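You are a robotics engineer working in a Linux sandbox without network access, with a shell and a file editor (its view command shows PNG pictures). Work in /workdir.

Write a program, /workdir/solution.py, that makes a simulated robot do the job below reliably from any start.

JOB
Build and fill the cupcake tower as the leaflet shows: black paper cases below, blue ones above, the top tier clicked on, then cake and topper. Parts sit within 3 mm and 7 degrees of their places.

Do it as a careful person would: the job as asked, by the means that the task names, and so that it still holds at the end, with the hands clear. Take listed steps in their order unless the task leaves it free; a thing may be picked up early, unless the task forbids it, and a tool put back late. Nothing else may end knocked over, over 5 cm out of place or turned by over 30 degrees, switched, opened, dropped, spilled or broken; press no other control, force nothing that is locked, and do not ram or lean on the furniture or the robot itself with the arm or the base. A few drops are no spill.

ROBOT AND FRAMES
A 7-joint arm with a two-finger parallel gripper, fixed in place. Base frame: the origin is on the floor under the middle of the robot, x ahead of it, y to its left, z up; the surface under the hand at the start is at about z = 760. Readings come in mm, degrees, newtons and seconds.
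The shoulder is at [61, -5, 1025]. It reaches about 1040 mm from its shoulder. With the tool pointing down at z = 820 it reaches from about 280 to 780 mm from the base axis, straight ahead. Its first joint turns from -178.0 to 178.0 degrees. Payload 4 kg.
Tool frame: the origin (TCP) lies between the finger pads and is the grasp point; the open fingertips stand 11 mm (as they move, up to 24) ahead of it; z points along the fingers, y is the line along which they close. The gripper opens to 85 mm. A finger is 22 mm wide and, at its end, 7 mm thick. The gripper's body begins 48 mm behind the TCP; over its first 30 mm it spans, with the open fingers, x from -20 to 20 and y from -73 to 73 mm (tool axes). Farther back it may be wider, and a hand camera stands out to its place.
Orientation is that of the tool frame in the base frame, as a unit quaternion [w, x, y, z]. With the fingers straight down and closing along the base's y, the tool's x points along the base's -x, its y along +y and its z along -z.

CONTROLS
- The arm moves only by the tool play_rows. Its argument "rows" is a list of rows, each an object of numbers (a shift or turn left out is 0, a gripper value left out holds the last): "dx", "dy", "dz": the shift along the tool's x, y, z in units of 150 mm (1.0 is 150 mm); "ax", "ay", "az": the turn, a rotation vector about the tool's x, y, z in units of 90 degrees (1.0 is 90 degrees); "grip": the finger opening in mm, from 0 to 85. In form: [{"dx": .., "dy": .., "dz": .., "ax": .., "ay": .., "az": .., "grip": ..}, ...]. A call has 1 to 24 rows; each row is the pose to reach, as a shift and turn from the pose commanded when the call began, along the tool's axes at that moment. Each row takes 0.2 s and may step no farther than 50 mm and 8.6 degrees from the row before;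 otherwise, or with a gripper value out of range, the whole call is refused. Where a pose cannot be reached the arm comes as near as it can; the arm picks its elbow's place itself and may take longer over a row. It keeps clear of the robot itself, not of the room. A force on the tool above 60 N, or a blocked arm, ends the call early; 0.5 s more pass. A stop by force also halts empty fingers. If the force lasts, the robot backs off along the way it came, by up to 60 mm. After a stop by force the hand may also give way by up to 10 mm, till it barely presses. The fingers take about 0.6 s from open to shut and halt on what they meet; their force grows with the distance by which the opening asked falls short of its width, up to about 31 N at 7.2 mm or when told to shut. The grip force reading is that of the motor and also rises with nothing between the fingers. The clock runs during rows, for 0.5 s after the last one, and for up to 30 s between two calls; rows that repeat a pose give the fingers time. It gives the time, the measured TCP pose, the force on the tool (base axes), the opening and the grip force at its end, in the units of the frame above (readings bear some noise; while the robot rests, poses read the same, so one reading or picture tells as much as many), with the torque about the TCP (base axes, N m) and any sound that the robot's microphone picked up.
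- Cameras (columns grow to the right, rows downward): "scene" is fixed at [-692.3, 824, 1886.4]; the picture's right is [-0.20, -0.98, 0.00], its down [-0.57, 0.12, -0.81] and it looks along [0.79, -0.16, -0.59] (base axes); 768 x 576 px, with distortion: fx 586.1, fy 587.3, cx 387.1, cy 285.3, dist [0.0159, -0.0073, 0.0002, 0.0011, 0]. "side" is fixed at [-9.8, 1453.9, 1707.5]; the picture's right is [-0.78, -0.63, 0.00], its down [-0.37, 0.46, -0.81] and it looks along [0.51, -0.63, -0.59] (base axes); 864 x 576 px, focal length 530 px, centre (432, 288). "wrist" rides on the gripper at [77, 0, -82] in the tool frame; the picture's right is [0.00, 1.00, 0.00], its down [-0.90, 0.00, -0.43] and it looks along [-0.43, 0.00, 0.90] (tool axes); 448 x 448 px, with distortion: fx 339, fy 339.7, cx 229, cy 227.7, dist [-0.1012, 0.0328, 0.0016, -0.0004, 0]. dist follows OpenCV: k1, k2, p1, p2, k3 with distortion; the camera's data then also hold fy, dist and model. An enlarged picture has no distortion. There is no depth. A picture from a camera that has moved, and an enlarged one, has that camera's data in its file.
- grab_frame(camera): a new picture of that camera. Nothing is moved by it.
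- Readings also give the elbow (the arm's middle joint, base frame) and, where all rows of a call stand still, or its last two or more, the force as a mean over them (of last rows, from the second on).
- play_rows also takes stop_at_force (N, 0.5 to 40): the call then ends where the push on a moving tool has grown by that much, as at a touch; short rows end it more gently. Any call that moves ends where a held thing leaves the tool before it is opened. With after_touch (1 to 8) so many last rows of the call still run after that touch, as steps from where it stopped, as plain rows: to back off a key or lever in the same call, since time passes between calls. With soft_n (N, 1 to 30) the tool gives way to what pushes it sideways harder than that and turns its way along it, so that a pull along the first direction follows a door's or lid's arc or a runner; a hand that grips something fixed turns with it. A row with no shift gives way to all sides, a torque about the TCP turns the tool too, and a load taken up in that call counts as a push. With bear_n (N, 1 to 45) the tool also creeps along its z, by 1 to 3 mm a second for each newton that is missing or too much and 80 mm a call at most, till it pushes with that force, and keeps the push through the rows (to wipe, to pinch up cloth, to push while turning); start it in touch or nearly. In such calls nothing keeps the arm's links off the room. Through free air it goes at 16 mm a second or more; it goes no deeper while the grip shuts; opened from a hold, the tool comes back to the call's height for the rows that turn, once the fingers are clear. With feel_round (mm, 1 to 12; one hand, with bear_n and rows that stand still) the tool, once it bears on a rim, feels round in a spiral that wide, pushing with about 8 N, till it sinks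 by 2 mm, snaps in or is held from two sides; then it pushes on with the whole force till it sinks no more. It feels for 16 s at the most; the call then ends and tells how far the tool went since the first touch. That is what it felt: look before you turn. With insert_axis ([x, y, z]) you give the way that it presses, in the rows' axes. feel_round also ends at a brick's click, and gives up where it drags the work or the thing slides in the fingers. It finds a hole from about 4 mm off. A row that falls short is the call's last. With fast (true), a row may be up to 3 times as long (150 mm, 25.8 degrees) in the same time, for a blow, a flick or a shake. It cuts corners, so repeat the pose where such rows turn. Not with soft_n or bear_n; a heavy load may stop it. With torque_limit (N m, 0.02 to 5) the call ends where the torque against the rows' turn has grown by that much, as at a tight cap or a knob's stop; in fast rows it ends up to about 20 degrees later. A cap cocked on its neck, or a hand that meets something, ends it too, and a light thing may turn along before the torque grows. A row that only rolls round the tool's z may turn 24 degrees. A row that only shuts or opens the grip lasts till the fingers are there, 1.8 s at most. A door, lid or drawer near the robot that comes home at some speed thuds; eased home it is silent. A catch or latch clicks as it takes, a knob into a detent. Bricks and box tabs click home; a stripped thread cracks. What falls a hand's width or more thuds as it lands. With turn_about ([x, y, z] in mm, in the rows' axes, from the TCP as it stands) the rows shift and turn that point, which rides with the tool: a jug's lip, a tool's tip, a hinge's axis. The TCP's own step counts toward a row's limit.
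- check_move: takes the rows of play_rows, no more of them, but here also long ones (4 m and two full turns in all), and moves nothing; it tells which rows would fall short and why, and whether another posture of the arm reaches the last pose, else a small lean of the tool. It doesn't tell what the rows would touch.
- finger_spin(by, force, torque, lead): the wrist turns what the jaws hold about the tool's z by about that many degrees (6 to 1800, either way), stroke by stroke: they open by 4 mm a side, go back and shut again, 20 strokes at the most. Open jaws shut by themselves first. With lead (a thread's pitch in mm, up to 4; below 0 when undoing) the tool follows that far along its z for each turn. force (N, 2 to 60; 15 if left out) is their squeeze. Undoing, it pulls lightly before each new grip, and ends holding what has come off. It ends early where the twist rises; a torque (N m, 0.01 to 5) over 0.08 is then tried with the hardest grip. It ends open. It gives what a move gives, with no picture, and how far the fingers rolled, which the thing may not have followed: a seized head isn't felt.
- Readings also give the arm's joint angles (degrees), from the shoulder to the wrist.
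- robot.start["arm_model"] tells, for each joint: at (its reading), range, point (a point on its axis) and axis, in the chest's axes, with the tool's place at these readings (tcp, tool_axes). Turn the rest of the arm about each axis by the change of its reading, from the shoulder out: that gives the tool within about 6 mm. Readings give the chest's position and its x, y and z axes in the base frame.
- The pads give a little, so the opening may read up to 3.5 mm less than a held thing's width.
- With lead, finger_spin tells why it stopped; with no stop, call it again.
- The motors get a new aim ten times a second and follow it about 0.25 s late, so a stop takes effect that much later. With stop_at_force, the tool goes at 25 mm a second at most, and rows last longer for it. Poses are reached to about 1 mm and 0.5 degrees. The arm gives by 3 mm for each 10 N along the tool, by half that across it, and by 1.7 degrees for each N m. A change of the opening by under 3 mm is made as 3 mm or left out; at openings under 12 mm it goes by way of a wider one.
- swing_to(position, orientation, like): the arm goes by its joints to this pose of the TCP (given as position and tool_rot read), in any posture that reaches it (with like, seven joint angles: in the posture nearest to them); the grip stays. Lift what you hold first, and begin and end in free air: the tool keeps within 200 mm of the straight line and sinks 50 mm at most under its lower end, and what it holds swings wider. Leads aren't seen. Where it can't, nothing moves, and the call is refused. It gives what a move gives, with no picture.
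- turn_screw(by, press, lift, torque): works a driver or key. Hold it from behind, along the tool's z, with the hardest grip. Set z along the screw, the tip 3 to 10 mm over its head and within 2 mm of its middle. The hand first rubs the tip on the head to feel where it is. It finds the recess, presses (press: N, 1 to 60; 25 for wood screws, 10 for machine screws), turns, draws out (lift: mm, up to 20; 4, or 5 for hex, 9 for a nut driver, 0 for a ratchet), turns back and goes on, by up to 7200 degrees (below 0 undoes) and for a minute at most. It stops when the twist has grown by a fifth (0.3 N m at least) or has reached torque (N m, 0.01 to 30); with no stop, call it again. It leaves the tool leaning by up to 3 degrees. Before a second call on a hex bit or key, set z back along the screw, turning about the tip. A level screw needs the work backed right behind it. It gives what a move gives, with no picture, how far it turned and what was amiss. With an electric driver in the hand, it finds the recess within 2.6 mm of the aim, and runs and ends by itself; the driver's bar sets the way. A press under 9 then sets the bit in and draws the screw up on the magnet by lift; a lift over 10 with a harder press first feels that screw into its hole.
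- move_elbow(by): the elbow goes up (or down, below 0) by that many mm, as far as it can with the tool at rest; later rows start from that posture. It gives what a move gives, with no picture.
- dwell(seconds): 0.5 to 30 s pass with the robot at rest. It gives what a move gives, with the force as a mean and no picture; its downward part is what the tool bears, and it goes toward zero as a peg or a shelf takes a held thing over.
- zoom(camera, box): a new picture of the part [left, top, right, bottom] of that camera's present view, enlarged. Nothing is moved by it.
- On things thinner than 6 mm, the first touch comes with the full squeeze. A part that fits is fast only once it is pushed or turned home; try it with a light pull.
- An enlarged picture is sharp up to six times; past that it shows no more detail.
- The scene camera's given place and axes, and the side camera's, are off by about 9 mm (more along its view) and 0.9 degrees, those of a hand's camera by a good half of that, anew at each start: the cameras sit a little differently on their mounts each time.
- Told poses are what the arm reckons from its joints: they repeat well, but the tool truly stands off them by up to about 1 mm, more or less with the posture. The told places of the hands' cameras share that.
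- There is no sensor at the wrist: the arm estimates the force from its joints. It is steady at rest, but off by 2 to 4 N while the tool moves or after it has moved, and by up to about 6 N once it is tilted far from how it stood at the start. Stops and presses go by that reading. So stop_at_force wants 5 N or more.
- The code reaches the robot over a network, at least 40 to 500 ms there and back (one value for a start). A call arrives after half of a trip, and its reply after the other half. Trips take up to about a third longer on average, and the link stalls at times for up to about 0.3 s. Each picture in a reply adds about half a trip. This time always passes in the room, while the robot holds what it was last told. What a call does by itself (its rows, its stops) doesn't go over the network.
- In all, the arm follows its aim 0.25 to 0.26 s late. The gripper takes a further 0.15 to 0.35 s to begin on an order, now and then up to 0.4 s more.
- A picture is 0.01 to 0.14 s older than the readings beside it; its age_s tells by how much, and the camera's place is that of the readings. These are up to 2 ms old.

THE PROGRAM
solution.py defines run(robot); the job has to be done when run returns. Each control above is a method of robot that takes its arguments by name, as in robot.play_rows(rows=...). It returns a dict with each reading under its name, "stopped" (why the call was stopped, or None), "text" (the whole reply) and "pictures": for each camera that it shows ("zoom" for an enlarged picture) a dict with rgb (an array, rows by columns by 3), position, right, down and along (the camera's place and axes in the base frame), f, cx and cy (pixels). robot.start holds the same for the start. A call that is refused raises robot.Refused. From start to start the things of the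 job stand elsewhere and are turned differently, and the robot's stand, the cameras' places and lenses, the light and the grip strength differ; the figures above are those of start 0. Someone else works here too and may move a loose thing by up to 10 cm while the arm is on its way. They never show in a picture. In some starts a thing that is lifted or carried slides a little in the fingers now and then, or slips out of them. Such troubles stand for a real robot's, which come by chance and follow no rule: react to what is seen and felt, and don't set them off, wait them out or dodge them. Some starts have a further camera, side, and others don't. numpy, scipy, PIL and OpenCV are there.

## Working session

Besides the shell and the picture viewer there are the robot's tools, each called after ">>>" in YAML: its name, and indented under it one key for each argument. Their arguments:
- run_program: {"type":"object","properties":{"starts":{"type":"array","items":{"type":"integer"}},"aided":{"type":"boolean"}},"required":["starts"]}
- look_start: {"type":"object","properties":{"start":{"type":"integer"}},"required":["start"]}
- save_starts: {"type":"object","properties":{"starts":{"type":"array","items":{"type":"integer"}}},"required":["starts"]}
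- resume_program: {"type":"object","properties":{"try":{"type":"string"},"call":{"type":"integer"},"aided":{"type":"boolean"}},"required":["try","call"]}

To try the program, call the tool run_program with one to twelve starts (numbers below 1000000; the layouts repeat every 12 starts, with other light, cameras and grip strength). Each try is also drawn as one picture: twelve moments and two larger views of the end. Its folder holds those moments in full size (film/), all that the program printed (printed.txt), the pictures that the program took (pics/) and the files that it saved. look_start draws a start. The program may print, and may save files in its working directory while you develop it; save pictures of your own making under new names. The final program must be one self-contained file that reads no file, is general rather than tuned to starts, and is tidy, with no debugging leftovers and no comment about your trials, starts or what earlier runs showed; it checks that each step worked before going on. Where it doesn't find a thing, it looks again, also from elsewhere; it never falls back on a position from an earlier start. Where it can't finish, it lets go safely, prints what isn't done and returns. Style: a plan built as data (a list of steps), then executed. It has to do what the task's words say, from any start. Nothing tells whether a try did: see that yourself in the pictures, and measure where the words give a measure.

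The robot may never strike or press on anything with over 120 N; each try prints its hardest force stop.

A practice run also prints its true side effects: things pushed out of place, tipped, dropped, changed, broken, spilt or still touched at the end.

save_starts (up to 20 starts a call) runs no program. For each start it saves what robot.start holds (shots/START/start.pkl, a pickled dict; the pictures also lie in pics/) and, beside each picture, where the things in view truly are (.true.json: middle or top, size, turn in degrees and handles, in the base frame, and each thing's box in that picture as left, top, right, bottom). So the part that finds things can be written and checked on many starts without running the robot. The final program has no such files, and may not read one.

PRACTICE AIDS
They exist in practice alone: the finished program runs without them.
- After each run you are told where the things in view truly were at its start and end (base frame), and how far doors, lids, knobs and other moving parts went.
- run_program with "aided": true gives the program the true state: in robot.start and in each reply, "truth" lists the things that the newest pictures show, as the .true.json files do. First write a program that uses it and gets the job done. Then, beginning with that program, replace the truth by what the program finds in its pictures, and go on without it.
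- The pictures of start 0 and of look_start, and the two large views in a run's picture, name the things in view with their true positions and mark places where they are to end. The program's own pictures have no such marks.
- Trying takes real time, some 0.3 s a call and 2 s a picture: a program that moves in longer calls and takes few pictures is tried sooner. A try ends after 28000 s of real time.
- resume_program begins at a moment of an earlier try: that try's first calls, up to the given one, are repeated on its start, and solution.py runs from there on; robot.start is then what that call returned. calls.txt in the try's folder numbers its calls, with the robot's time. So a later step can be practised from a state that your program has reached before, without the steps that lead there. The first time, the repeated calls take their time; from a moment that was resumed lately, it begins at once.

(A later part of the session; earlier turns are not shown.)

>>> run_program:
  starts: [338,350,362,374,339,351,363,375,334,346,358,370]
  aided: true

```text
start 338: the program ran to its end; ended at 1051 s after 500 calls; force stops 0; side effects: none; picture: runs/065_start338/film.png
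truly, at the start (base frame, mm): bottom tier middle [492.0, 411.0, 784.0], turned -43.0 degrees; mini chocolate cupcake middle [177.0, 581.0, 793.0], turned -140.0 degrees; mini chocolate cupcake middle [329.0, 623.0, 793.0], turned 144.0 degrees; mini chocolate cupcake middle [227.0, 642.0, 793.0], turned -76.0 degrees; mini chocolate cupcake middle [369.0, 539.0, 793.0], turned 13.0 degrees; mini chocolate cupcake middle [75.0, 629.0, 793.0], turned 81.0 degrees; mini chocolate cupcake middle [227.0, 535.0, 793.0], turned -35.0 degrees; mini vanilla cupcake middle [281.0, 696.0, 793.0], turned -68.0 degrees; mini vanilla cupcake middle [146.0, 788.0, 781.0], turned 88.0 degrees; mini vanilla cupcake middle [123.0, 701.0, 793.0], turned -157.0 degrees; mini vanilla cupcake middle [323.0, 470.0, 793.0], turned -29.0 degrees; red banded pillar middle [541.0, 192.0, 806.0], turned 51.0 degrees; blue banded pillar middle [605.0, 123.0, 804.0], turned -48.0 degrees; middle tier middle [685.0, 220.0, 787.0], turned -48.0 degrees; little iced cake middle [695.0, 78.0, 791.0], turned -48.0 degrees; life ring topper middle [724.0, 5.0, 804.0], turned -48.0 degrees
truly, at the end (base frame, mm): bottom tier middle [492.0, 411.0, 784.0], turned -43.0 degrees; mini chocolate cupcake middle [419.0, 390.0, 807.0], turned -44.0 degrees; mini chocolate cupcake middle [547.0, 360.0, 807.0], turned -41.0 degrees; mini chocolate cupcake middle [475.0, 338.0, 807.0], turned -43.0 degrees; mini chocolate cupcake middle [437.0, 464.0, 807.0], turned -42.0 degrees; mini chocolate cupcake middle [565.0, 434.0, 807.0], turned -44.0 degrees; mini chocolate cupcake middle [509.0, 487.0, 807.0], turned -46.0 degrees; mini vanilla cupcake middle [494.0, 361.0, 887.0], turned -45.0 degrees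; mini vanilla cupcake middle [544.0, 414.0, 887.0], turned -44.0 degrees; mini vanilla cupcake middle [441.0, 411.0, 887.0], turned -43.0 degrees; mini vanilla cupcake middle [491.0, 464.0, 887.0], turned -43.0 degrees; red banded pillar middle [492.0, 412.0, 833.0], turned 47.0 degrees; blue banded pillar middle [493.0, 412.0, 917.0], turned -134.0 degrees; middle tier middle [493.0, 412.0, 876.0], turned -44.0 degrees; little iced cake middle [492.0, 412.0, 986.0], turned -47.0 degrees; life ring topper middle [491.0, 411.0, 1023.0], turned -43.0 degrees
DONE

start 350: the program ran to its end; ended at 1142 s after 516 calls; force stops 0; side effects: none; picture: runs/065_start350/film.png
truly, at the start (base frame, mm): bottom tier middle [492.0, 411.0, 784.0], turned -43.0 degrees; mini chocolate cupcake middle [177.0, 581.0, 793.0], turned -140.0 degrees; mini chocolate cupcake middle [329.0, 623.0, 793.0], turned 144.0 degrees; mini chocolate cupcake middle [227.0, 642.0, 793.0], turned -76.0 degrees; mini chocolate cupcake middle [369.0, 539.0, 793.0], turned 13.0 degrees; mini chocolate cupcake middle [75.0, 629.0, 793.0], turned 81.0 degrees; mini chocolate cupcake middle [227.0, 535.0, 793.0], turned -35.0 degrees; mini vanilla cupcake middle [281.0, 696.0, 793.0], turned -68.0 degrees; mini vanilla cupcake middle [146.0, 788.0, 781.0], turned 88.0 degrees; mini vanilla cupcake middle [123.0, 701.0, 793.0], turned -157.0 degrees; mini vanilla cupcake middle [323.0, 470.0, 793.0], turned -29.0 degrees; red banded pillar middle [541.0, 192.0, 806.0], turned 51.0 degrees; blue banded pillar middle [605.0, 123.0, 804.0], turned -48.0 degrees; middle tier middle [685.0, 220.0, 787.0], turned -48.0 degrees; little iced cake middle [695.0, 78.0, 791.0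], turned -48.0 degrees; life ring topper middle [724.0, 5.0, 804.0], turned -48.0 degrees
truly, at the end (base frame, mm): bottom tier middle [492.0, 411.0, 784.0], turned -43.0 degrees; mini chocolate cupcake middle [419.0, 389.0, 807.0], turned -44.0 degrees; mini chocolate cupcake middle [547.0, 360.0, 807.0], turned -43.0 degrees; mini chocolate cupcake middle [475.0, 338.0, 807.0], turned -45.0 degrees; mini chocolate cupcake middle [436.0, 464.0, 807.0], turned -42.0 degrees; mini chocolate cupcake middle [565.0, 434.0, 807.0], turned -44.0 degrees; mini chocolate cupcake middle [509.0, 486.0, 807.0], turned -46.0 degrees; mini vanilla cupcake middle [493.0, 360.0, 887.0], turned -42.0 degrees; mini vanilla cupcake middle [545.0, 413.0, 887.0], turned -44.0 degrees; mini vanilla cupcake middle [441.0, 411.0, 887.0], turned -43.0 degrees; mini vanilla cupcake middle [492.0, 462.0, 887.0], turned -45.0 degrees; red banded pillar middle [493.0, 412.0, 833.0], turned 137.0 degrees; blue banded pillar middle [493.0, 412.0, 917.0], turned -133.0 degrees; middle tier middle [493.0, 412.0, 876.0], turned -44.0 degrees; little iced cake middle [493.0, 412.0, 986.0], turned -47.0 degrees; life ring topper middle [492.0, 411.0, 1023.0], turned -43.0 degrees
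DONE

start 362: the program ran to its end; ended at 966 s after 471 calls; force stops 0; side effects: none; picture: runs/065_start362/film.png
truly, at the start (base frame, mm): bottom tier middle [492.0, 411.0, 784.0], turned -43.0 degrees; mini chocolate cupcake middle [177.0, 581.0, 793.0], turned -140.0 degrees; mini chocolate cupcake middle [329.0, 623.0, 793.0], turned 144.0 degrees; mini chocolate cupcake middle [227.0, 642.0, 793.0], turned -76.0 degrees; mini chocolate cupcake middle [369.0, 539.0, 793.0], turned 13.0 degrees; mini chocolate cupcake middle [75.0, 629.0, 793.0], turned 81.0 degrees; mini chocolate cupcake middle [227.0, 535.0, 793.0], turned -35.0 degrees; mini vanilla cupcake middle [281.0, 696.0, 793.0], turned -68.0 degrees; mini vanilla cupcake middle [146.0, 788.0, 781.0], turned 88.0 degrees; mini vanilla cupcake middle [123.0, 701.0, 793.0], turned -157.0 degrees; mini vanilla cupcake middle [323.0, 470.0, 793.0], turned -29.0 degrees; red banded pillar middle [541.0, 192.0, 806.0], turned 51.0 degrees; blue banded pillar middle [605.0, 123.0, 804.0], turned -48.0 degrees; middle tier middle [685.0, 220.0, 787.0], turned -48.0 degrees; little iced cake middle [695.0, 78.0, 791.0], turned -48.0 degrees; life ring topper middle [724.0, 5.0, 804.0], turned -48.0 degrees
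truly, at the end (base frame, mm): bottom tier middle [492.0, 411.0, 784.0], turned -43.0 degrees; mini chocolate cupcake middle [475.0, 339.0, 807.0], turned -44.0 degrees; mini chocolate cupcake middle [547.0, 361.0, 807.0], turned -43.0 degrees; mini chocolate cupcake middle [419.0, 390.0, 807.0], turned -43.0 degrees; mini chocolate cupcake middle [437.0, 464.0, 807.0], turned -42.0 degrees; mini chocolate cupcake middle [565.0, 434.0, 807.0], turned -45.0 degrees; mini chocolate cupcake middle [509.0, 486.0, 807.0], turned -45.0 degrees; mini vanilla cupcake middle [495.0, 361.0, 887.0], turned -45.0 degrees; mini vanilla cupcake middle [543.0, 415.0, 887.0], turned -43.0 degrees; mini vanilla cupcake middle [441.0, 410.0, 887.0], turned -43.0 degrees; mini vanilla cupcake middle [489.0, 465.0, 887.0], turned -43.0 degrees; red banded pillar middle [492.0, 412.0, 833.0], turned 138.0 degrees; blue banded pillar middle [492.0, 412.0, 917.0], turned 49.0 degrees; middle tier middle [492.0, 412.0, 876.0], turned -42.0 degrees; little iced cake middle [493.0, 412.0, 986.0], turned -46.0 degrees; life ring topper middle [490.0, 412.0, 1023.0], turned -42.0 degrees
DONE

start 374: the program ran to its end; ended at 1265 s after 604 calls; force stops 0; side effects: none; picture: runs/065_start374/film.png
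truly, at the start (base frame, mm): bottom tier middle [492.0, 411.0, 784.0], turned -43.0 degrees; mini chocolate cupcake middle [177.0, 581.0, 793.0], turned -140.0 degrees; mini chocolate cupcake middle [329.0, 623.0, 793.0], turned 144.0 degrees; mini chocolate cupcake middle [227.0, 642.0, 793.0], turned -76.0 degrees; mini chocolate cupcake middle [369.0, 539.0, 793.0], turned 13.0 degrees; mini chocolate cupcake middle [75.0, 629.0, 793.0], turned 81.0 degrees; mini chocolate cupcake middle [227.0, 535.0, 793.0], turned -35.0 degrees; mini vanilla cupcake middle [281.0, 696.0, 793.0], turned -68.0 degrees; mini vanilla cupcake middle [146.0, 788.0, 781.0], turned 88.0 degrees; mini vanilla cupcake middle [123.0, 701.0, 793.0], turned -157.0 degrees; mini vanilla cupcake middle [323.0, 470.0, 793.0], turned -29.0 degrees; red banded pillar middle [541.0, 192.0, 806.0], turned 51.0 degrees; blue banded pillar middle [605.0, 123.0, 804.0], turned -48.0 degrees; middle tier middle [685.0, 220.0, 787.0], turned -48.0 degrees; little iced cake middle [695.0, 78.0, 791.0], turned -48.0 degrees; life ring topper middle [724.0, 5.0, 804.0], turned -48.0 degrees
truly, at the end (base frame, mm): bottom tier middle [492.0, 411.0, 784.0], turned -43.0 degrees; mini chocolate cupcake middle [475.0, 338.0, 807.0], turned -44.0 degrees; mini chocolate cupcake middle [510.0, 486.0, 807.0], turned -44.0 degrees; mini chocolate cupcake middle [436.0, 464.0, 807.0], turned -42.0 degrees; mini chocolate cupcake middle [565.0, 434.0, 807.0], turned -43.0 degrees; mini chocolate cupcake middle [547.0, 360.0, 807.0], turned -42.0 degrees; mini chocolate cupcake middle [419.0, 390.0, 807.0], turned -43.0 degrees; mini vanilla cupcake middle [495.0, 361.0, 887.0], turned -45.0 degrees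; mini vanilla cupcake middle [543.0, 414.0, 887.0], turned -44.0 degrees; mini vanilla cupcake middle [441.0, 409.0, 887.0], turned -45.0 degrees; mini vanilla cupcake middle [490.0, 464.0, 887.0], turned -45.0 degrees; red banded pillar middle [492.0, 412.0, 833.0], turned -43.0 degrees; blue banded pillar middle [492.0, 412.0, 917.0], turned 48.0 degrees; middle tier middle [493.0, 412.0, 876.0], turned -42.0 degrees; little iced cake middle [492.0, 412.0, 986.0], turned -47.0 degrees; life ring topper middle [494.0, 412.0, 1023.0], turned -43.0 degrees
DONE

start 339: the program ran to its end; ended at 1515 s after 652 calls; force stops 0; side effects: none; picture: runs/065_start339/film.png
truly, at the start (base frame, mm): bottom tier middle [366.0, 477.0, 784.0], turned -44.0 degrees; mini chocolate cupcake middle [100.0, 807.0, 793.0], turned -84.0 degrees; mini chocolate cupcake middle [199.0, 692.0, 793.0], turned -47.0 degrees; mini chocolate cupcake middle [28.0, 654.0, 793.0], turned 17.0 degrees; mini chocolate cupcake middle [190.0, 584.0, 793.0], turned -43.0 degrees; mini chocolate cupcake middle [-53.0, 787.0, 781.0], turned -138.0 degrees; mini chocolate cupcake middle [83.0, 593.0, 793.0], turned -39.0 degrees; mini vanilla cupcake middle [149.0, 749.0, 793.0], turned -72.0 degrees; mini vanilla cupcake middle [70.0, 726.0, 793.0], turned -153.0 degrees; mini vanilla cupcake middle [141.0, 642.0, 793.0], turned -68.0 degrees; mini vanilla cupcake middle [157.0, 508.0, 793.0], turned -52.0 degrees; red banded pillar middle [406.0, 250.0, 806.0], turned 46.0 degrees; blue banded pillar middle [448.0, 221.0, 804.0], turned -45.0 degrees; middle tier middle [521.0, 323.0, 787.0], turned -45.0 degrees; little iced cake middle [475.0, 132.0, 788.0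], turned 95.0 degrees; life ring topper middle [573.0, 111.0, 804.0], turned -45.0 degrees
truly, at the end (base frame, mm): bottom tier middle [366.0, 477.0, 784.0], turned -44.0 degrees; mini chocolate cupcake middle [294.0, 456.0, 807.0], turned -43.0 degrees; mini chocolate cupcake middle [312.0, 530.0, 807.0], turned -44.0 degrees; mini chocolate cupcake middle [440.0, 499.0, 807.0], turned -44.0 degrees; mini chocolate cupcake middle [421.0, 424.0, 807.0], turned -46.0 degrees; mini chocolate cupcake middle [348.0, 403.0, 807.0], turned -47.0 degrees; mini chocolate cupcake middle [385.0, 551.0, 807.0], turned -44.0 degrees; mini vanilla cupcake middle [368.0, 425.0, 887.0], turned -43.0 degrees; mini vanilla cupcake middle [419.0, 478.0, 887.0], turned -44.0 degrees; mini vanilla cupcake middle [316.0, 476.0, 887.0], turned -43.0 degrees; mini vanilla cupcake middle [367.0, 528.0, 887.0], turned -43.0 degrees; red banded pillar middle [367.0, 477.0, 833.0], turned 46.0 degrees; blue banded pillar middle [368.0, 477.0, 917.0], turned -133.0 degrees; middle tier middle [367.0, 477.0, 876.0], turned -44.0 degrees; little iced cake middle [368.0, 477.0, 986.0], turned 95.0 degrees; life ring topper middle [367.0, 477.0, 1023.0], turned -44.0 degrees
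DONE

start 351: the program ran to its end; ended at 1028 s after 482 calls; force stops 0; side effects: none; picture: runs/065_start351/film.png
truly, at the start (base frame, mm): bottom tier middle [366.0, 477.0, 784.0], turned -44.0 degrees; mini chocolate cupcake middle [100.0, 807.0, 793.0], turned -84.0 degrees; mini chocolate cupcake middle [199.0, 692.0, 793.0], turned -47.0 degrees; mini chocolate cupcake middle [28.0, 654.0, 793.0], turned 17.0 degrees; mini chocolate cupcake middle [190.0, 584.0, 793.0], turned -43.0 degrees; mini chocolate cupcake middle [-53.0, 787.0, 781.0], turned -138.0 degrees; mini chocolate cupcake middle [83.0, 593.0, 793.0], turned -39.0 degrees; mini vanilla cupcake middle [149.0, 749.0, 793.0], turned -72.0 degrees; mini vanilla cupcake middle [70.0, 726.0, 793.0], turned -153.0 degrees; mini vanilla cupcake middle [141.0, 642.0, 793.0], turned -68.0 degrees; mini vanilla cupcake middle [157.0, 508.0, 793.0], turned -52.0 degrees; red banded pillar middle [406.0, 250.0, 806.0], turned 46.0 degrees; blue banded pillar middle [448.0, 221.0, 804.0], turned -45.0 degrees; middle tier middle [521.0, 323.0, 787.0], turned -45.0 degrees; little iced cake middle [475.0, 132.0, 788.0], turned 95.0 degrees; life ring topper middle [573.0, 111.0, 804.0], turned -45.0 degrees
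truly, at the end (base frame, mm): bottom tier middle [366.0, 477.0, 784.0], turned -44.0 degrees; mini chocolate cupcake middle [293.0, 456.0, 807.0], turned -43.0 degrees; mini chocolate cupcake middle [312.0, 530.0, 807.0], turned -44.0 degrees; mini chocolate cupcake middle [440.0, 498.0, 807.0], turned -43.0 degrees; mini chocolate cupcake middle [421.0, 424.0, 807.0], turned -46.0 degrees; mini chocolate cupcake middle [348.0, 403.0, 807.0], turned -47.0 degrees; mini chocolate cupcake middle [385.0, 551.0, 807.0], turned -45.0 degrees; mini vanilla cupcake middle [367.0, 426.0, 887.0], turned -44.0 degrees; mini vanilla cupcake middle [418.0, 477.0, 887.0], turned -45.0 degrees; mini vanilla cupcake middle [315.0, 477.0, 887.0], turned -44.0 degrees; mini vanilla cupcake middle [367.0, 528.0, 887.0], turned -43.0 degrees; red banded pillar middle [366.0, 477.0, 833.0], turned 45.0 degrees; blue banded pillar middle [367.0, 477.0, 917.0], turned -137.0 degrees; middle tier middle [367.0, 477.0, 876.0], turned -45.0 degrees; little iced cake middle [366.0, 478.0, 986.0], turned 5.0 degrees; life ring topper middle [365.0, 476.0, 1023.0], turned -44.0 degrees
DONE

start 363: the program ran to its end; ended at 929 s after 480 calls; force stops 0; side effects: none; picture: runs/065_start363/film.png
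truly, at the start (base frame, mm): bottom tier middle [366.0, 477.0, 784.0], turned -44.0 degrees; mini chocolate cupcake middle [100.0, 807.0, 793.0], turned -84.0 degrees; mini chocolate cupcake middle [198.0, 692.0, 793.0], turned -47.0 degrees; mini chocolate cupcake middle [28.0, 654.0, 793.0], turned 17.0 degrees; mini chocolate cupcake middle [190.0, 585.0, 793.0], turned -43.0 degrees; mini chocolate cupcake middle [-53.0, 787.0, 781.0], turned -138.0 degrees; mini chocolate cupcake middle [83.0, 593.0, 793.0], turned -39.0 degrees; mini vanilla cupcake middle [149.0, 749.0, 793.0], turned -72.0 degrees; mini vanilla cupcake middle [70.0, 727.0, 793.0], turned -153.0 degrees; mini vanilla cupcake middle [141.0, 642.0, 793.0], turned -68.0 degrees; mini vanilla cupcake middle [157.0, 508.0, 793.0], turned -52.0 degrees; red banded pillar middle [406.0, 250.0, 806.0], turned 46.0 degrees; blue banded pillar middle [448.0, 222.0, 804.0], turned -45.0 degrees; middle tier middle [521.0, 323.0, 787.0], turned -45.0 degrees; little iced cake middle [475.0, 132.0, 788.0], turned 95.0 degrees; life ring topper middle [573.0, 111.0, 804.0], turned -45.0 degrees
truly, at the end (base frame, mm): bottom tier middle [366.0, 477.0, 784.0], turned -44.0 degrees; mini chocolate cupcake middle [294.0, 456.0, 807.0], turned -43.0 degrees; mini chocolate cupcake middle [311.0, 531.0, 807.0], turned -45.0 degrees; mini chocolate cupcake middle [439.0, 498.0, 807.0], turned -44.0 degrees; mini chocolate cupcake middle [421.0, 425.0, 807.0], turned -46.0 degrees; mini chocolate cupcake middle [347.0, 404.0, 807.0], turned -49.0 degrees; mini chocolate cupcake middle [385.0, 551.0, 807.0], turned -44.0 degrees; mini vanilla cupcake middle [367.0, 427.0, 887.0], turned -45.0 degrees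; mini vanilla cupcake middle [419.0, 478.0, 887.0], turned -43.0 degrees; mini vanilla cupcake middle [316.0, 477.0, 887.0], turned -44.0 degrees; mini vanilla cupcake middle [366.0, 529.0, 887.0], turned -42.0 degrees; red banded pillar middle [366.0, 477.0, 833.0], turned 46.0 degrees; blue banded pillar middle [367.0, 478.0, 917.0], turned -136.0 degrees; middle tier middle [367.0, 478.0, 876.0], turned -44.0 degrees; little iced cake middle [367.0, 478.0, 986.0], turned 35.0 degrees; life ring topper middle [367.0, 476.0, 1023.0], turned -44.0 degrees
DONE

start 375: the program ran to its end; ended at 1499 s after 764 calls; force stops 0; side effects: none; picture: runs/065_start375/film.png
truly, at the start (base frame, mm): bottom tier middle [366.0, 477.0, 784.0], turned -44.0 degrees; mini chocolate cupcake middle [100.0, 807.0, 793.0], turned -84.0 degrees; mini chocolate cupcake middle [198.0, 692.0, 793.0], turned -47.0 degrees; mini chocolate cupcake middle [28.0, 654.0, 793.0], turned 17.0 degrees; mini chocolate cupcake middle [190.0, 585.0, 793.0], turned -43.0 degrees; mini chocolate cupcake middle [-53.0, 787.0, 781.0], turned -138.0 degrees; mini chocolate cupcake middle [83.0, 593.0, 793.0], turned -39.0 degrees; mini vanilla cupcake middle [149.0, 749.0, 793.0], turned -72.0 degrees; mini vanilla cupcake middle [70.0, 727.0, 793.0], turned -153.0 degrees; mini vanilla cupcake middle [141.0, 642.0, 793.0], turned -68.0 degrees; mini vanilla cupcake middle [157.0, 508.0, 793.0], turned -52.0 degrees; red banded pillar middle [406.0, 250.0, 806.0], turned 46.0 degrees; blue banded pillar middle [448.0, 222.0, 804.0], turned -45.0 degrees; middle tier middle [521.0, 323.0, 787.0], turned -45.0 degrees; little iced cake middle [475.0, 132.0, 788.0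], turned 95.0 degrees; life ring topper middle [573.0, 111.0, 804.0], turned -45.0 degrees
truly, at the end (base frame, mm): bottom tier middle [366.0, 477.0, 784.0], turned -44.0 degrees; mini chocolate cupcake middle [293.0, 457.0, 807.0], turned -43.0 degrees; mini chocolate cupcake middle [312.0, 530.0, 807.0], turned -44.0 degrees; mini chocolate cupcake middle [440.0, 498.0, 807.0], turned -43.0 degrees; mini chocolate cupcake middle [421.0, 425.0, 807.0], turned -46.0 degrees; mini chocolate cupcake middle [348.0, 403.0, 807.0], turned -43.0 degrees; mini chocolate cupcake middle [384.0, 552.0, 807.0], turned -46.0 degrees; mini vanilla cupcake middle [367.0, 426.0, 887.0], turned -44.0 degrees; mini vanilla cupcake middle [418.0, 478.0, 887.0], turned -43.0 degrees; mini vanilla cupcake middle [366.0, 529.0, 887.0], turned -45.0 degrees; mini vanilla cupcake middle [315.0, 476.0, 887.0], turned -44.0 degrees; red banded pillar middle [366.0, 477.0, 833.0], turned 46.0 degrees; blue banded pillar middle [366.0, 478.0, 917.0], turned -134.0 degrees; middle tier middle [366.0, 477.0, 876.0], turned -44.0 degrees; little iced cake middle [366.0, 478.0, 986.0], turned 6.0 degrees; life ring topper middle [367.0, 476.0, 1023.0], turned -43.0 degrees
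DONE

start 334: the program ran to its end; ended at 1064 s after 545 calls; force stops 0; side effects: none; picture: runs/065_start334/film.png
truly, at the start (base frame, mm): bottom tier middle [507.0, 418.0, 784.0], turned -49.0 degrees; mini chocolate cupcake middle [178.0, 728.0, 793.0], turned 6.0 degrees; mini chocolate cupcake middle [326.0, 634.0, 793.0], turned -40.0 degrees; mini chocolate cupcake middle [219.0, 627.0, 793.0], turned -73.0 degrees; mini chocolate cupcake middle [362.0, 518.0, 793.0], turned -106.0 degrees; mini chocolate cupcake middle [153.0, 585.0, 793.0], turned -166.0 degrees; mini chocolate cupcake middle [210.0, 505.0, 793.0], turned 73.0 degrees; mini vanilla cupcake middle [269.0, 684.0, 793.0], turned -65.0 degrees; mini vanilla cupcake middle [36.0, 664.0, 781.0], turned 55.0 degrees; mini vanilla cupcake middle [275.0, 577.0, 793.0], turned -61.0 degrees; mini vanilla cupcake middle [297.0, 456.0, 793.0], turned -72.0 degrees; red banded pillar middle [543.0, 197.0, 806.0], turned -45.0 degrees; blue banded pillar middle [593.0, 115.0, 804.0], turned 135.0 degrees; middle tier middle [663.0, 252.0, 787.0], turned -45.0 degrees; little iced cake middle [655.0, 78.0, 791.0], turned -147.0 degrees; life ring topper middle [714.0, 40.0, 804.0], turned -45.0 degrees
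truly, at the end (base frame, mm): bottom tier middle [507.0, 418.0, 784.0], turned -49.0 degrees; mini chocolate cupcake middle [484.0, 347.0, 807.0], turned -49.0 degrees; mini chocolate cupcake middle [532.0, 490.0, 807.0], turned -49.0 degrees; mini chocolate cupcake middle [433.0, 404.0, 807.0], turned -48.0 degrees; mini chocolate cupcake middle [558.0, 361.0, 807.0], turned -49.0 degrees; mini chocolate cupcake middle [582.0, 433.0, 807.0], turned -50.0 degrees; mini chocolate cupcake middle [457.0, 476.0, 807.0], turned -50.0 degrees; mini vanilla cupcake middle [505.0, 368.0, 887.0], turned -52.0 degrees; mini vanilla cupcake middle [560.0, 414.0, 887.0], turned -47.0 degrees; mini vanilla cupcake middle [458.0, 422.0, 887.0], turned -49.0 degrees; mini vanilla cupcake middle [513.0, 469.0, 887.0], turned -49.0 degrees; red banded pillar middle [508.0, 418.0, 833.0], turned 42.0 degrees; blue banded pillar middle [508.0, 418.0, 917.0], turned -138.0 degrees; middle tier middle [508.0, 418.0, 876.0], turned -49.0 degrees; little iced cake middle [508.0, 419.0, 986.0], turned -151.0 degrees; life ring topper middle [508.0, 417.0, 1023.0], turned -49.0 degrees
DONE

start 346: the program ran to its end; ended at 1175 s after 545 calls; force stops 0; side effects: none; picture: runs/065_start346/film.png
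truly, at the start (base frame, mm): bottom tier middle [507.0, 418.0, 784.0], turned -49.0 degrees; mini chocolate cupcake middle [178.0, 728.0, 793.0], turned 6.0 degrees; mini chocolate cupcake middle [326.0, 634.0, 793.0], turned -40.0 degrees; mini chocolate cupcake middle [218.0, 628.0, 793.0], turned -73.0 degrees; mini chocolate cupcake middle [362.0, 518.0, 793.0], turned -106.0 degrees; mini chocolate cupcake middle [152.0, 585.0, 793.0], turned -166.0 degrees; mini chocolate cupcake middle [210.0, 505.0, 793.0], turned 73.0 degrees; mini vanilla cupcake middle [269.0, 684.0, 793.0], turned -65.0 degrees; mini vanilla cupcake middle [36.0, 664.0, 781.0], turned 55.0 degrees; mini vanilla cupcake middle [275.0, 577.0, 793.0], turned -61.0 degrees; mini vanilla cupcake middle [297.0, 456.0, 793.0], turned -72.0 degrees; red banded pillar middle [543.0, 197.0, 806.0], turned -45.0 degrees; blue banded pillar middle [593.0, 115.0, 804.0], turned 135.0 degrees; middle tier middle [662.0, 253.0, 787.0], turned -45.0 degrees; little iced cake middle [655.0, 78.0, 791.0], turned -147.0 degrees; life ring topper middle [714.0, 41.0, 804.0], turned -45.0 degrees
truly, at the end (base frame, mm): bottom tier middle [507.0, 418.0, 784.0], turned -49.0 degrees; mini chocolate cupcake middle [483.0, 347.0, 807.0], turned -50.0 degrees; mini chocolate cupcake middle [531.0, 491.0, 807.0], turned -49.0 degrees; mini chocolate cupcake middle [433.0, 403.0, 807.0], turned -48.0 degrees; mini chocolate cupcake middle [558.0, 362.0, 807.0], turned -49.0 degrees; mini chocolate cupcake middle [582.0, 434.0, 807.0], turned -49.0 degrees; mini chocolate cupcake middle [457.0, 476.0, 807.0], turned -52.0 degrees; mini vanilla cupcake middle [505.0, 368.0, 887.0], turned -49.0 degrees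; mini vanilla cupcake middle [559.0, 418.0, 887.0], turned -47.0 degrees; mini vanilla cupcake middle [455.0, 421.0, 887.0], turned -45.0 degrees; mini vanilla cupcake middle [509.0, 470.0, 887.0], turned -48.0 degrees; red banded pillar middle [507.0, 419.0, 833.0], turned 42.0 degrees; blue banded pillar middle [507.0, 419.0, 917.0], turned -136.0 degrees; middle tier middle [507.0, 419.0, 876.0], turned -46.0 degrees; little iced cake middle [507.0, 419.0, 986.0], turned -151.0 degrees; life ring topper middle [506.0, 417.0, 1023.0], turned -48.0 degrees
DONE

start 358: the program ran to its end; ended at 1028 s after 505 calls; force stops 0; side effects: none; picture: runs/065_start358/film.png
truly, at the start (base frame, mm): bottom tier middle [507.0, 418.0, 784.0], turned -49.0 degrees; mini chocolate cupcake middle [178.0, 728.0, 793.0], turned 6.0 degrees; mini chocolate cupcake middle [326.0, 634.0, 793.0], turned -40.0 degrees; mini chocolate cupcake middle [219.0, 627.0, 793.0], turned -73.0 degrees; mini chocolate cupcake middle [362.0, 518.0, 793.0], turned -106.0 degrees; mini chocolate cupcake middle [153.0, 585.0, 793.0], turned -166.0 degrees; mini chocolate cupcake middle [210.0, 505.0, 793.0], turned 73.0 degrees; mini vanilla cupcake middle [269.0, 684.0, 793.0], turned -65.0 degrees; mini vanilla cupcake middle [36.0, 664.0, 781.0], turned 55.0 degrees; mini vanilla cupcake middle [275.0, 577.0, 793.0], turned -61.0 degrees; mini vanilla cupcake middle [297.0, 456.0, 793.0], turned -72.0 degrees; red banded pillar middle [543.0, 197.0, 806.0], turned -45.0 degrees; blue banded pillar middle [593.0, 115.0, 804.0], turned 135.0 degrees; middle tier middle [663.0, 252.0, 787.0], turned -45.0 degrees; little iced cake middle [655.0, 78.0, 791.0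], turned -147.0 degrees; life ring topper middle [714.0, 40.0, 804.0], turned -45.0 degrees
truly, at the end (base frame, mm): bottom tier middle [507.0, 418.0, 784.0], turned -49.0 degrees; mini chocolate cupcake middle [483.0, 346.0, 807.0], turned -49.0 degrees; mini chocolate cupcake middle [532.0, 491.0, 807.0], turned -49.0 degrees; mini chocolate cupcake middle [433.0, 403.0, 807.0], turned -48.0 degrees; mini chocolate cupcake middle [558.0, 362.0, 807.0], turned -49.0 degrees; mini chocolate cupcake middle [582.0, 434.0, 807.0], turned -50.0 degrees; mini chocolate cupcake middle [457.0, 476.0, 807.0], turned -49.0 degrees; mini vanilla cupcake middle [506.0, 366.0, 887.0], turned -49.0 degrees; mini vanilla cupcake middle [559.0, 417.0, 887.0], turned -48.0 degrees; mini vanilla cupcake middle [456.0, 421.0, 887.0], turned -47.0 degrees; mini vanilla cupcake middle [510.0, 470.0, 887.0], turned -48.0 degrees; red banded pillar middle [508.0, 418.0, 833.0], turned 42.0 degrees; blue banded pillar middle [508.0, 418.0, 917.0], turned -133.0 degrees; middle tier middle [508.0, 418.0, 876.0], turned -47.0 degrees; little iced cake middle [507.0, 419.0, 986.0], turned -151.0 degrees; life ring topper middle [508.0, 417.0, 1023.0], turned -48.0 degrees
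DONE

start 370: the program ran to its end; ended at 929 s after 442 calls; force stops 0; side effects: none; picture: runs/065_start370/film.png
truly, at the start (base frame, mm): bottom tier middle [507.0, 418.0, 784.0], turned -49.0 degrees; mini chocolate cupcake middle [178.0, 728.0, 793.0], turned 6.0 degrees; mini chocolate cupcake middle [326.0, 634.0, 793.0], turned -40.0 degrees; mini chocolate cupcake middle [218.0, 628.0, 793.0], turned -73.0 degrees; mini chocolate cupcake middle [362.0, 518.0, 793.0], turned -106.0 degrees; mini chocolate cupcake middle [152.0, 585.0, 793.0], turned -166.0 degrees; mini chocolate cupcake middle [210.0, 505.0, 793.0], turned 73.0 degrees; mini vanilla cupcake middle [269.0, 684.0, 793.0], turned -65.0 degrees; mini vanilla cupcake middle [36.0, 664.0, 781.0], turned 55.0 degrees; mini vanilla cupcake middle [275.0, 577.0, 793.0], turned -61.0 degrees; mini vanilla cupcake middle [297.0, 456.0, 793.0], turned -72.0 degrees; red banded pillar middle [543.0, 197.0, 806.0], turned -45.0 degrees; blue banded pillar middle [593.0, 115.0, 804.0], turned 135.0 degrees; middle tier middle [662.0, 253.0, 787.0], turned -45.0 degrees; little iced cake middle [655.0, 78.0, 791.0], turned -147.0 degrees; life ring topper middle [714.0, 41.0, 804.0], turned -45.0 degrees
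truly, at the end (base frame, mm): bottom tier middle [507.0, 418.0, 784.0], turned -49.0 degrees; mini chocolate cupcake middle [482.0, 347.0, 807.0], turned -50.0 degrees; mini chocolate cupcake middle [531.0, 491.0, 807.0], turned -48.0 degrees; mini chocolate cupcake middle [433.0, 404.0, 807.0], turned -48.0 degrees; mini chocolate cupcake middle [558.0, 361.0, 807.0], turned -49.0 degrees; mini chocolate cupcake middle [581.0, 434.0, 807.0], turned -49.0 degrees; mini chocolate cupcake middle [456.0, 476.0, 807.0], turned -50.0 degrees; mini vanilla cupcake middle [506.0, 367.0, 887.0], turned -48.0 degrees; mini vanilla cupcake middle [559.0, 417.0, 887.0], turned -49.0 degrees; mini vanilla cupcake middle [456.0, 420.0, 887.0], turned -48.0 degrees; mini vanilla cupcake middle [509.0, 470.0, 887.0], turned -48.0 degrees; red banded pillar middle [507.0, 418.0, 833.0], turned 43.0 degrees; blue banded pillar middle [507.0, 419.0, 917.0], turned -133.0 degrees; middle tier middle [507.0, 418.0, 876.0], turned -47.0 degrees; little iced cake middle [507.0, 419.0, 986.0], turned -151.0 degrees; life ring topper middle [507.0, 418.0, 1023.0], turned -49.0 degrees
DONE
```

```bash
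cd /workdir && cat tr.sh && ./tr.sh 065 2>&1 | head -150
```

```text
#!/bin/bash
# troubles and oddities of a run: tr.sh RUN
for d in /workdir/runs/$1*; do echo "## $(basename $d): $(cat $d/printed.txt | tail -1)"
awk '/^=== step/{s=$3; c=$NF} /TROUBLE|FAILED|DROP/{print "  s" s "@" c, $0} /^judge/{n[s]++; if(n[s]>1) print "  s" s, "again", $0} /^dragged/{printf "  s%s dragged %.1f\n", s, $2}' $d/log.txt | cut -c1-130 | uniq -c | sed -E 's/^ +1 //; s/^ +//'
done
## 065_start334: DONE
s9 dragged -1.8
s9 dragged -1.9
s9 dragged -1.8
s9 dragged -0.5
s12@291 TROUBLE the cupcake in a blue case has slipped
s13@355 TROUBLE the cupcake in a blue case is no longer where it was
## 065_start338: DONE
s9 dragged -0.2
## 065_start339: DONE
s7@182 TROUBLE the cupcake in a black case can't be brought to its place
s9 dragged -1.8
s9 dragged -1.4
s9 dragged -0.7
s11@400 TROUBLE the cupcake in a blue case has slipped
## 065_start346: DONE
s9 dragged 0.1
2   s12@289 TROUBLE the cupcake in a blue case has slipped
## 065_start350: DONE
s9 dragged -0.6
s13@306 TROUBLE the fingers met something on their way to the cupcake in a blue case
2   s13@306 TROUBLE the arm was stopped on its way: it fell short
## 065_start351: DONE
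s9 dragged -0.7
## 065_start358: DONE
s9 dragged 0.0
s13@314 TROUBLE the cupcake in a blue case is no longer where it was
## 065_start362: DONE
s9 dragged 0.6
## 065_start363: DONE
s9 dragged -0.8
## 065_start370: DONE
s9 dragged 0.3
## 065_start374: DONE
s2@80 TROUBLE the cupcake in a black case is no longer where it was
s8@254 TROUBLE the middle tier has slipped
s9 dragged 0.7
s11 again judge [ 0.2 -0.7  0.7] turn 0.8
## 065_start375: DONE
s4@134 TROUBLE the cupcake in a black case is no longer where it was
s7@250 TROUBLE the cupcake in a black case has slipped
s9 dragged -1.5
s9 dragged -1.3
s9 dragged -0.9
s16 again judge [ 0.1 -1.6  0. ] turn 4.6
```

```bash
cd /workdir && wc -l src/*.py && cat build.py lint.py
```

```text
  110 src/a_geom.py
   77 src/b_shape.py
  136 src/c_kinds.py
  192 src/d_view.py
   90 src/e_fit.py
  160 src/f_find.py
  256 src/g_arm.py
  202 src/h_eyes.py
  580 src/i_build.py
 1803 total
import glob,re,sys
s=''.join(open(f).read() for f in sorted(glob.glob('/workdir/src/*.py')))
if not sys.argv[1:]: s=''.join(l for l in s.splitlines(True) if not re.match(r'\s*(P\(|DEBUG\(|TAG\[0\])',l))
for f in sys.argv[1:]: s+='\n\n'+open(f).read()
open('/workdir/solution.py','w').write(s.rstrip()+'\n')
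import ast,re,builtins,collections
s=open('solution.py').read(); t=ast.parse(s)
words=collections.Counter(re.findall(r'[A-Za-z_]\w*',re.sub(r'(""".*?"""|#[^\n]*)','',s,flags=re.S)))
defs=set()
for n in ast.walk(t):
    if isinstance(n,(ast.FunctionDef,ast.ClassDef)): defs.add(n.name)
    if isinstance(n,ast.Name) and isinstance(n.ctx,ast.Store): defs.add(n.id)
    if isinstance(n,ast.arg): defs.add(n.arg)
    if isinstance(n,ast.alias): defs.add(n.asname or n.name)
    if isinstance(n,ast.ExceptHandler) and n.name: defs.add(n.name)
    if isinstance(n,ast.Attribute) and isinstance(n.ctx,ast.Store): defs.add(n.attr)
print('once',[d for d in defs if words[d]==1])
print('undefined',{n.id for n in ast.walk(t) if isinstance(n,ast.Name) and n.id not in defs and not hasattr(builtins,n.id)})
for f in ast.walk(t):
    if isinstance(f,ast.FunctionDef):
        st={n.id for n in ast.walk(f) if isinstance(n,ast.Name) and isinstance(n.ctx,ast.Store)}|{a.arg for a in f.args.args}
        ld={n.id for n in ast.walk(f) if isinstance(n,ast.Name) and isinstance(n.ctx,ast.Load)}
        u=st-ld-{'_','self'}
        if u: print('unused in',f.name,u)
print('long',[i+1 for i,l in enumerate(s.split('\n')) if len(l)>128])
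```

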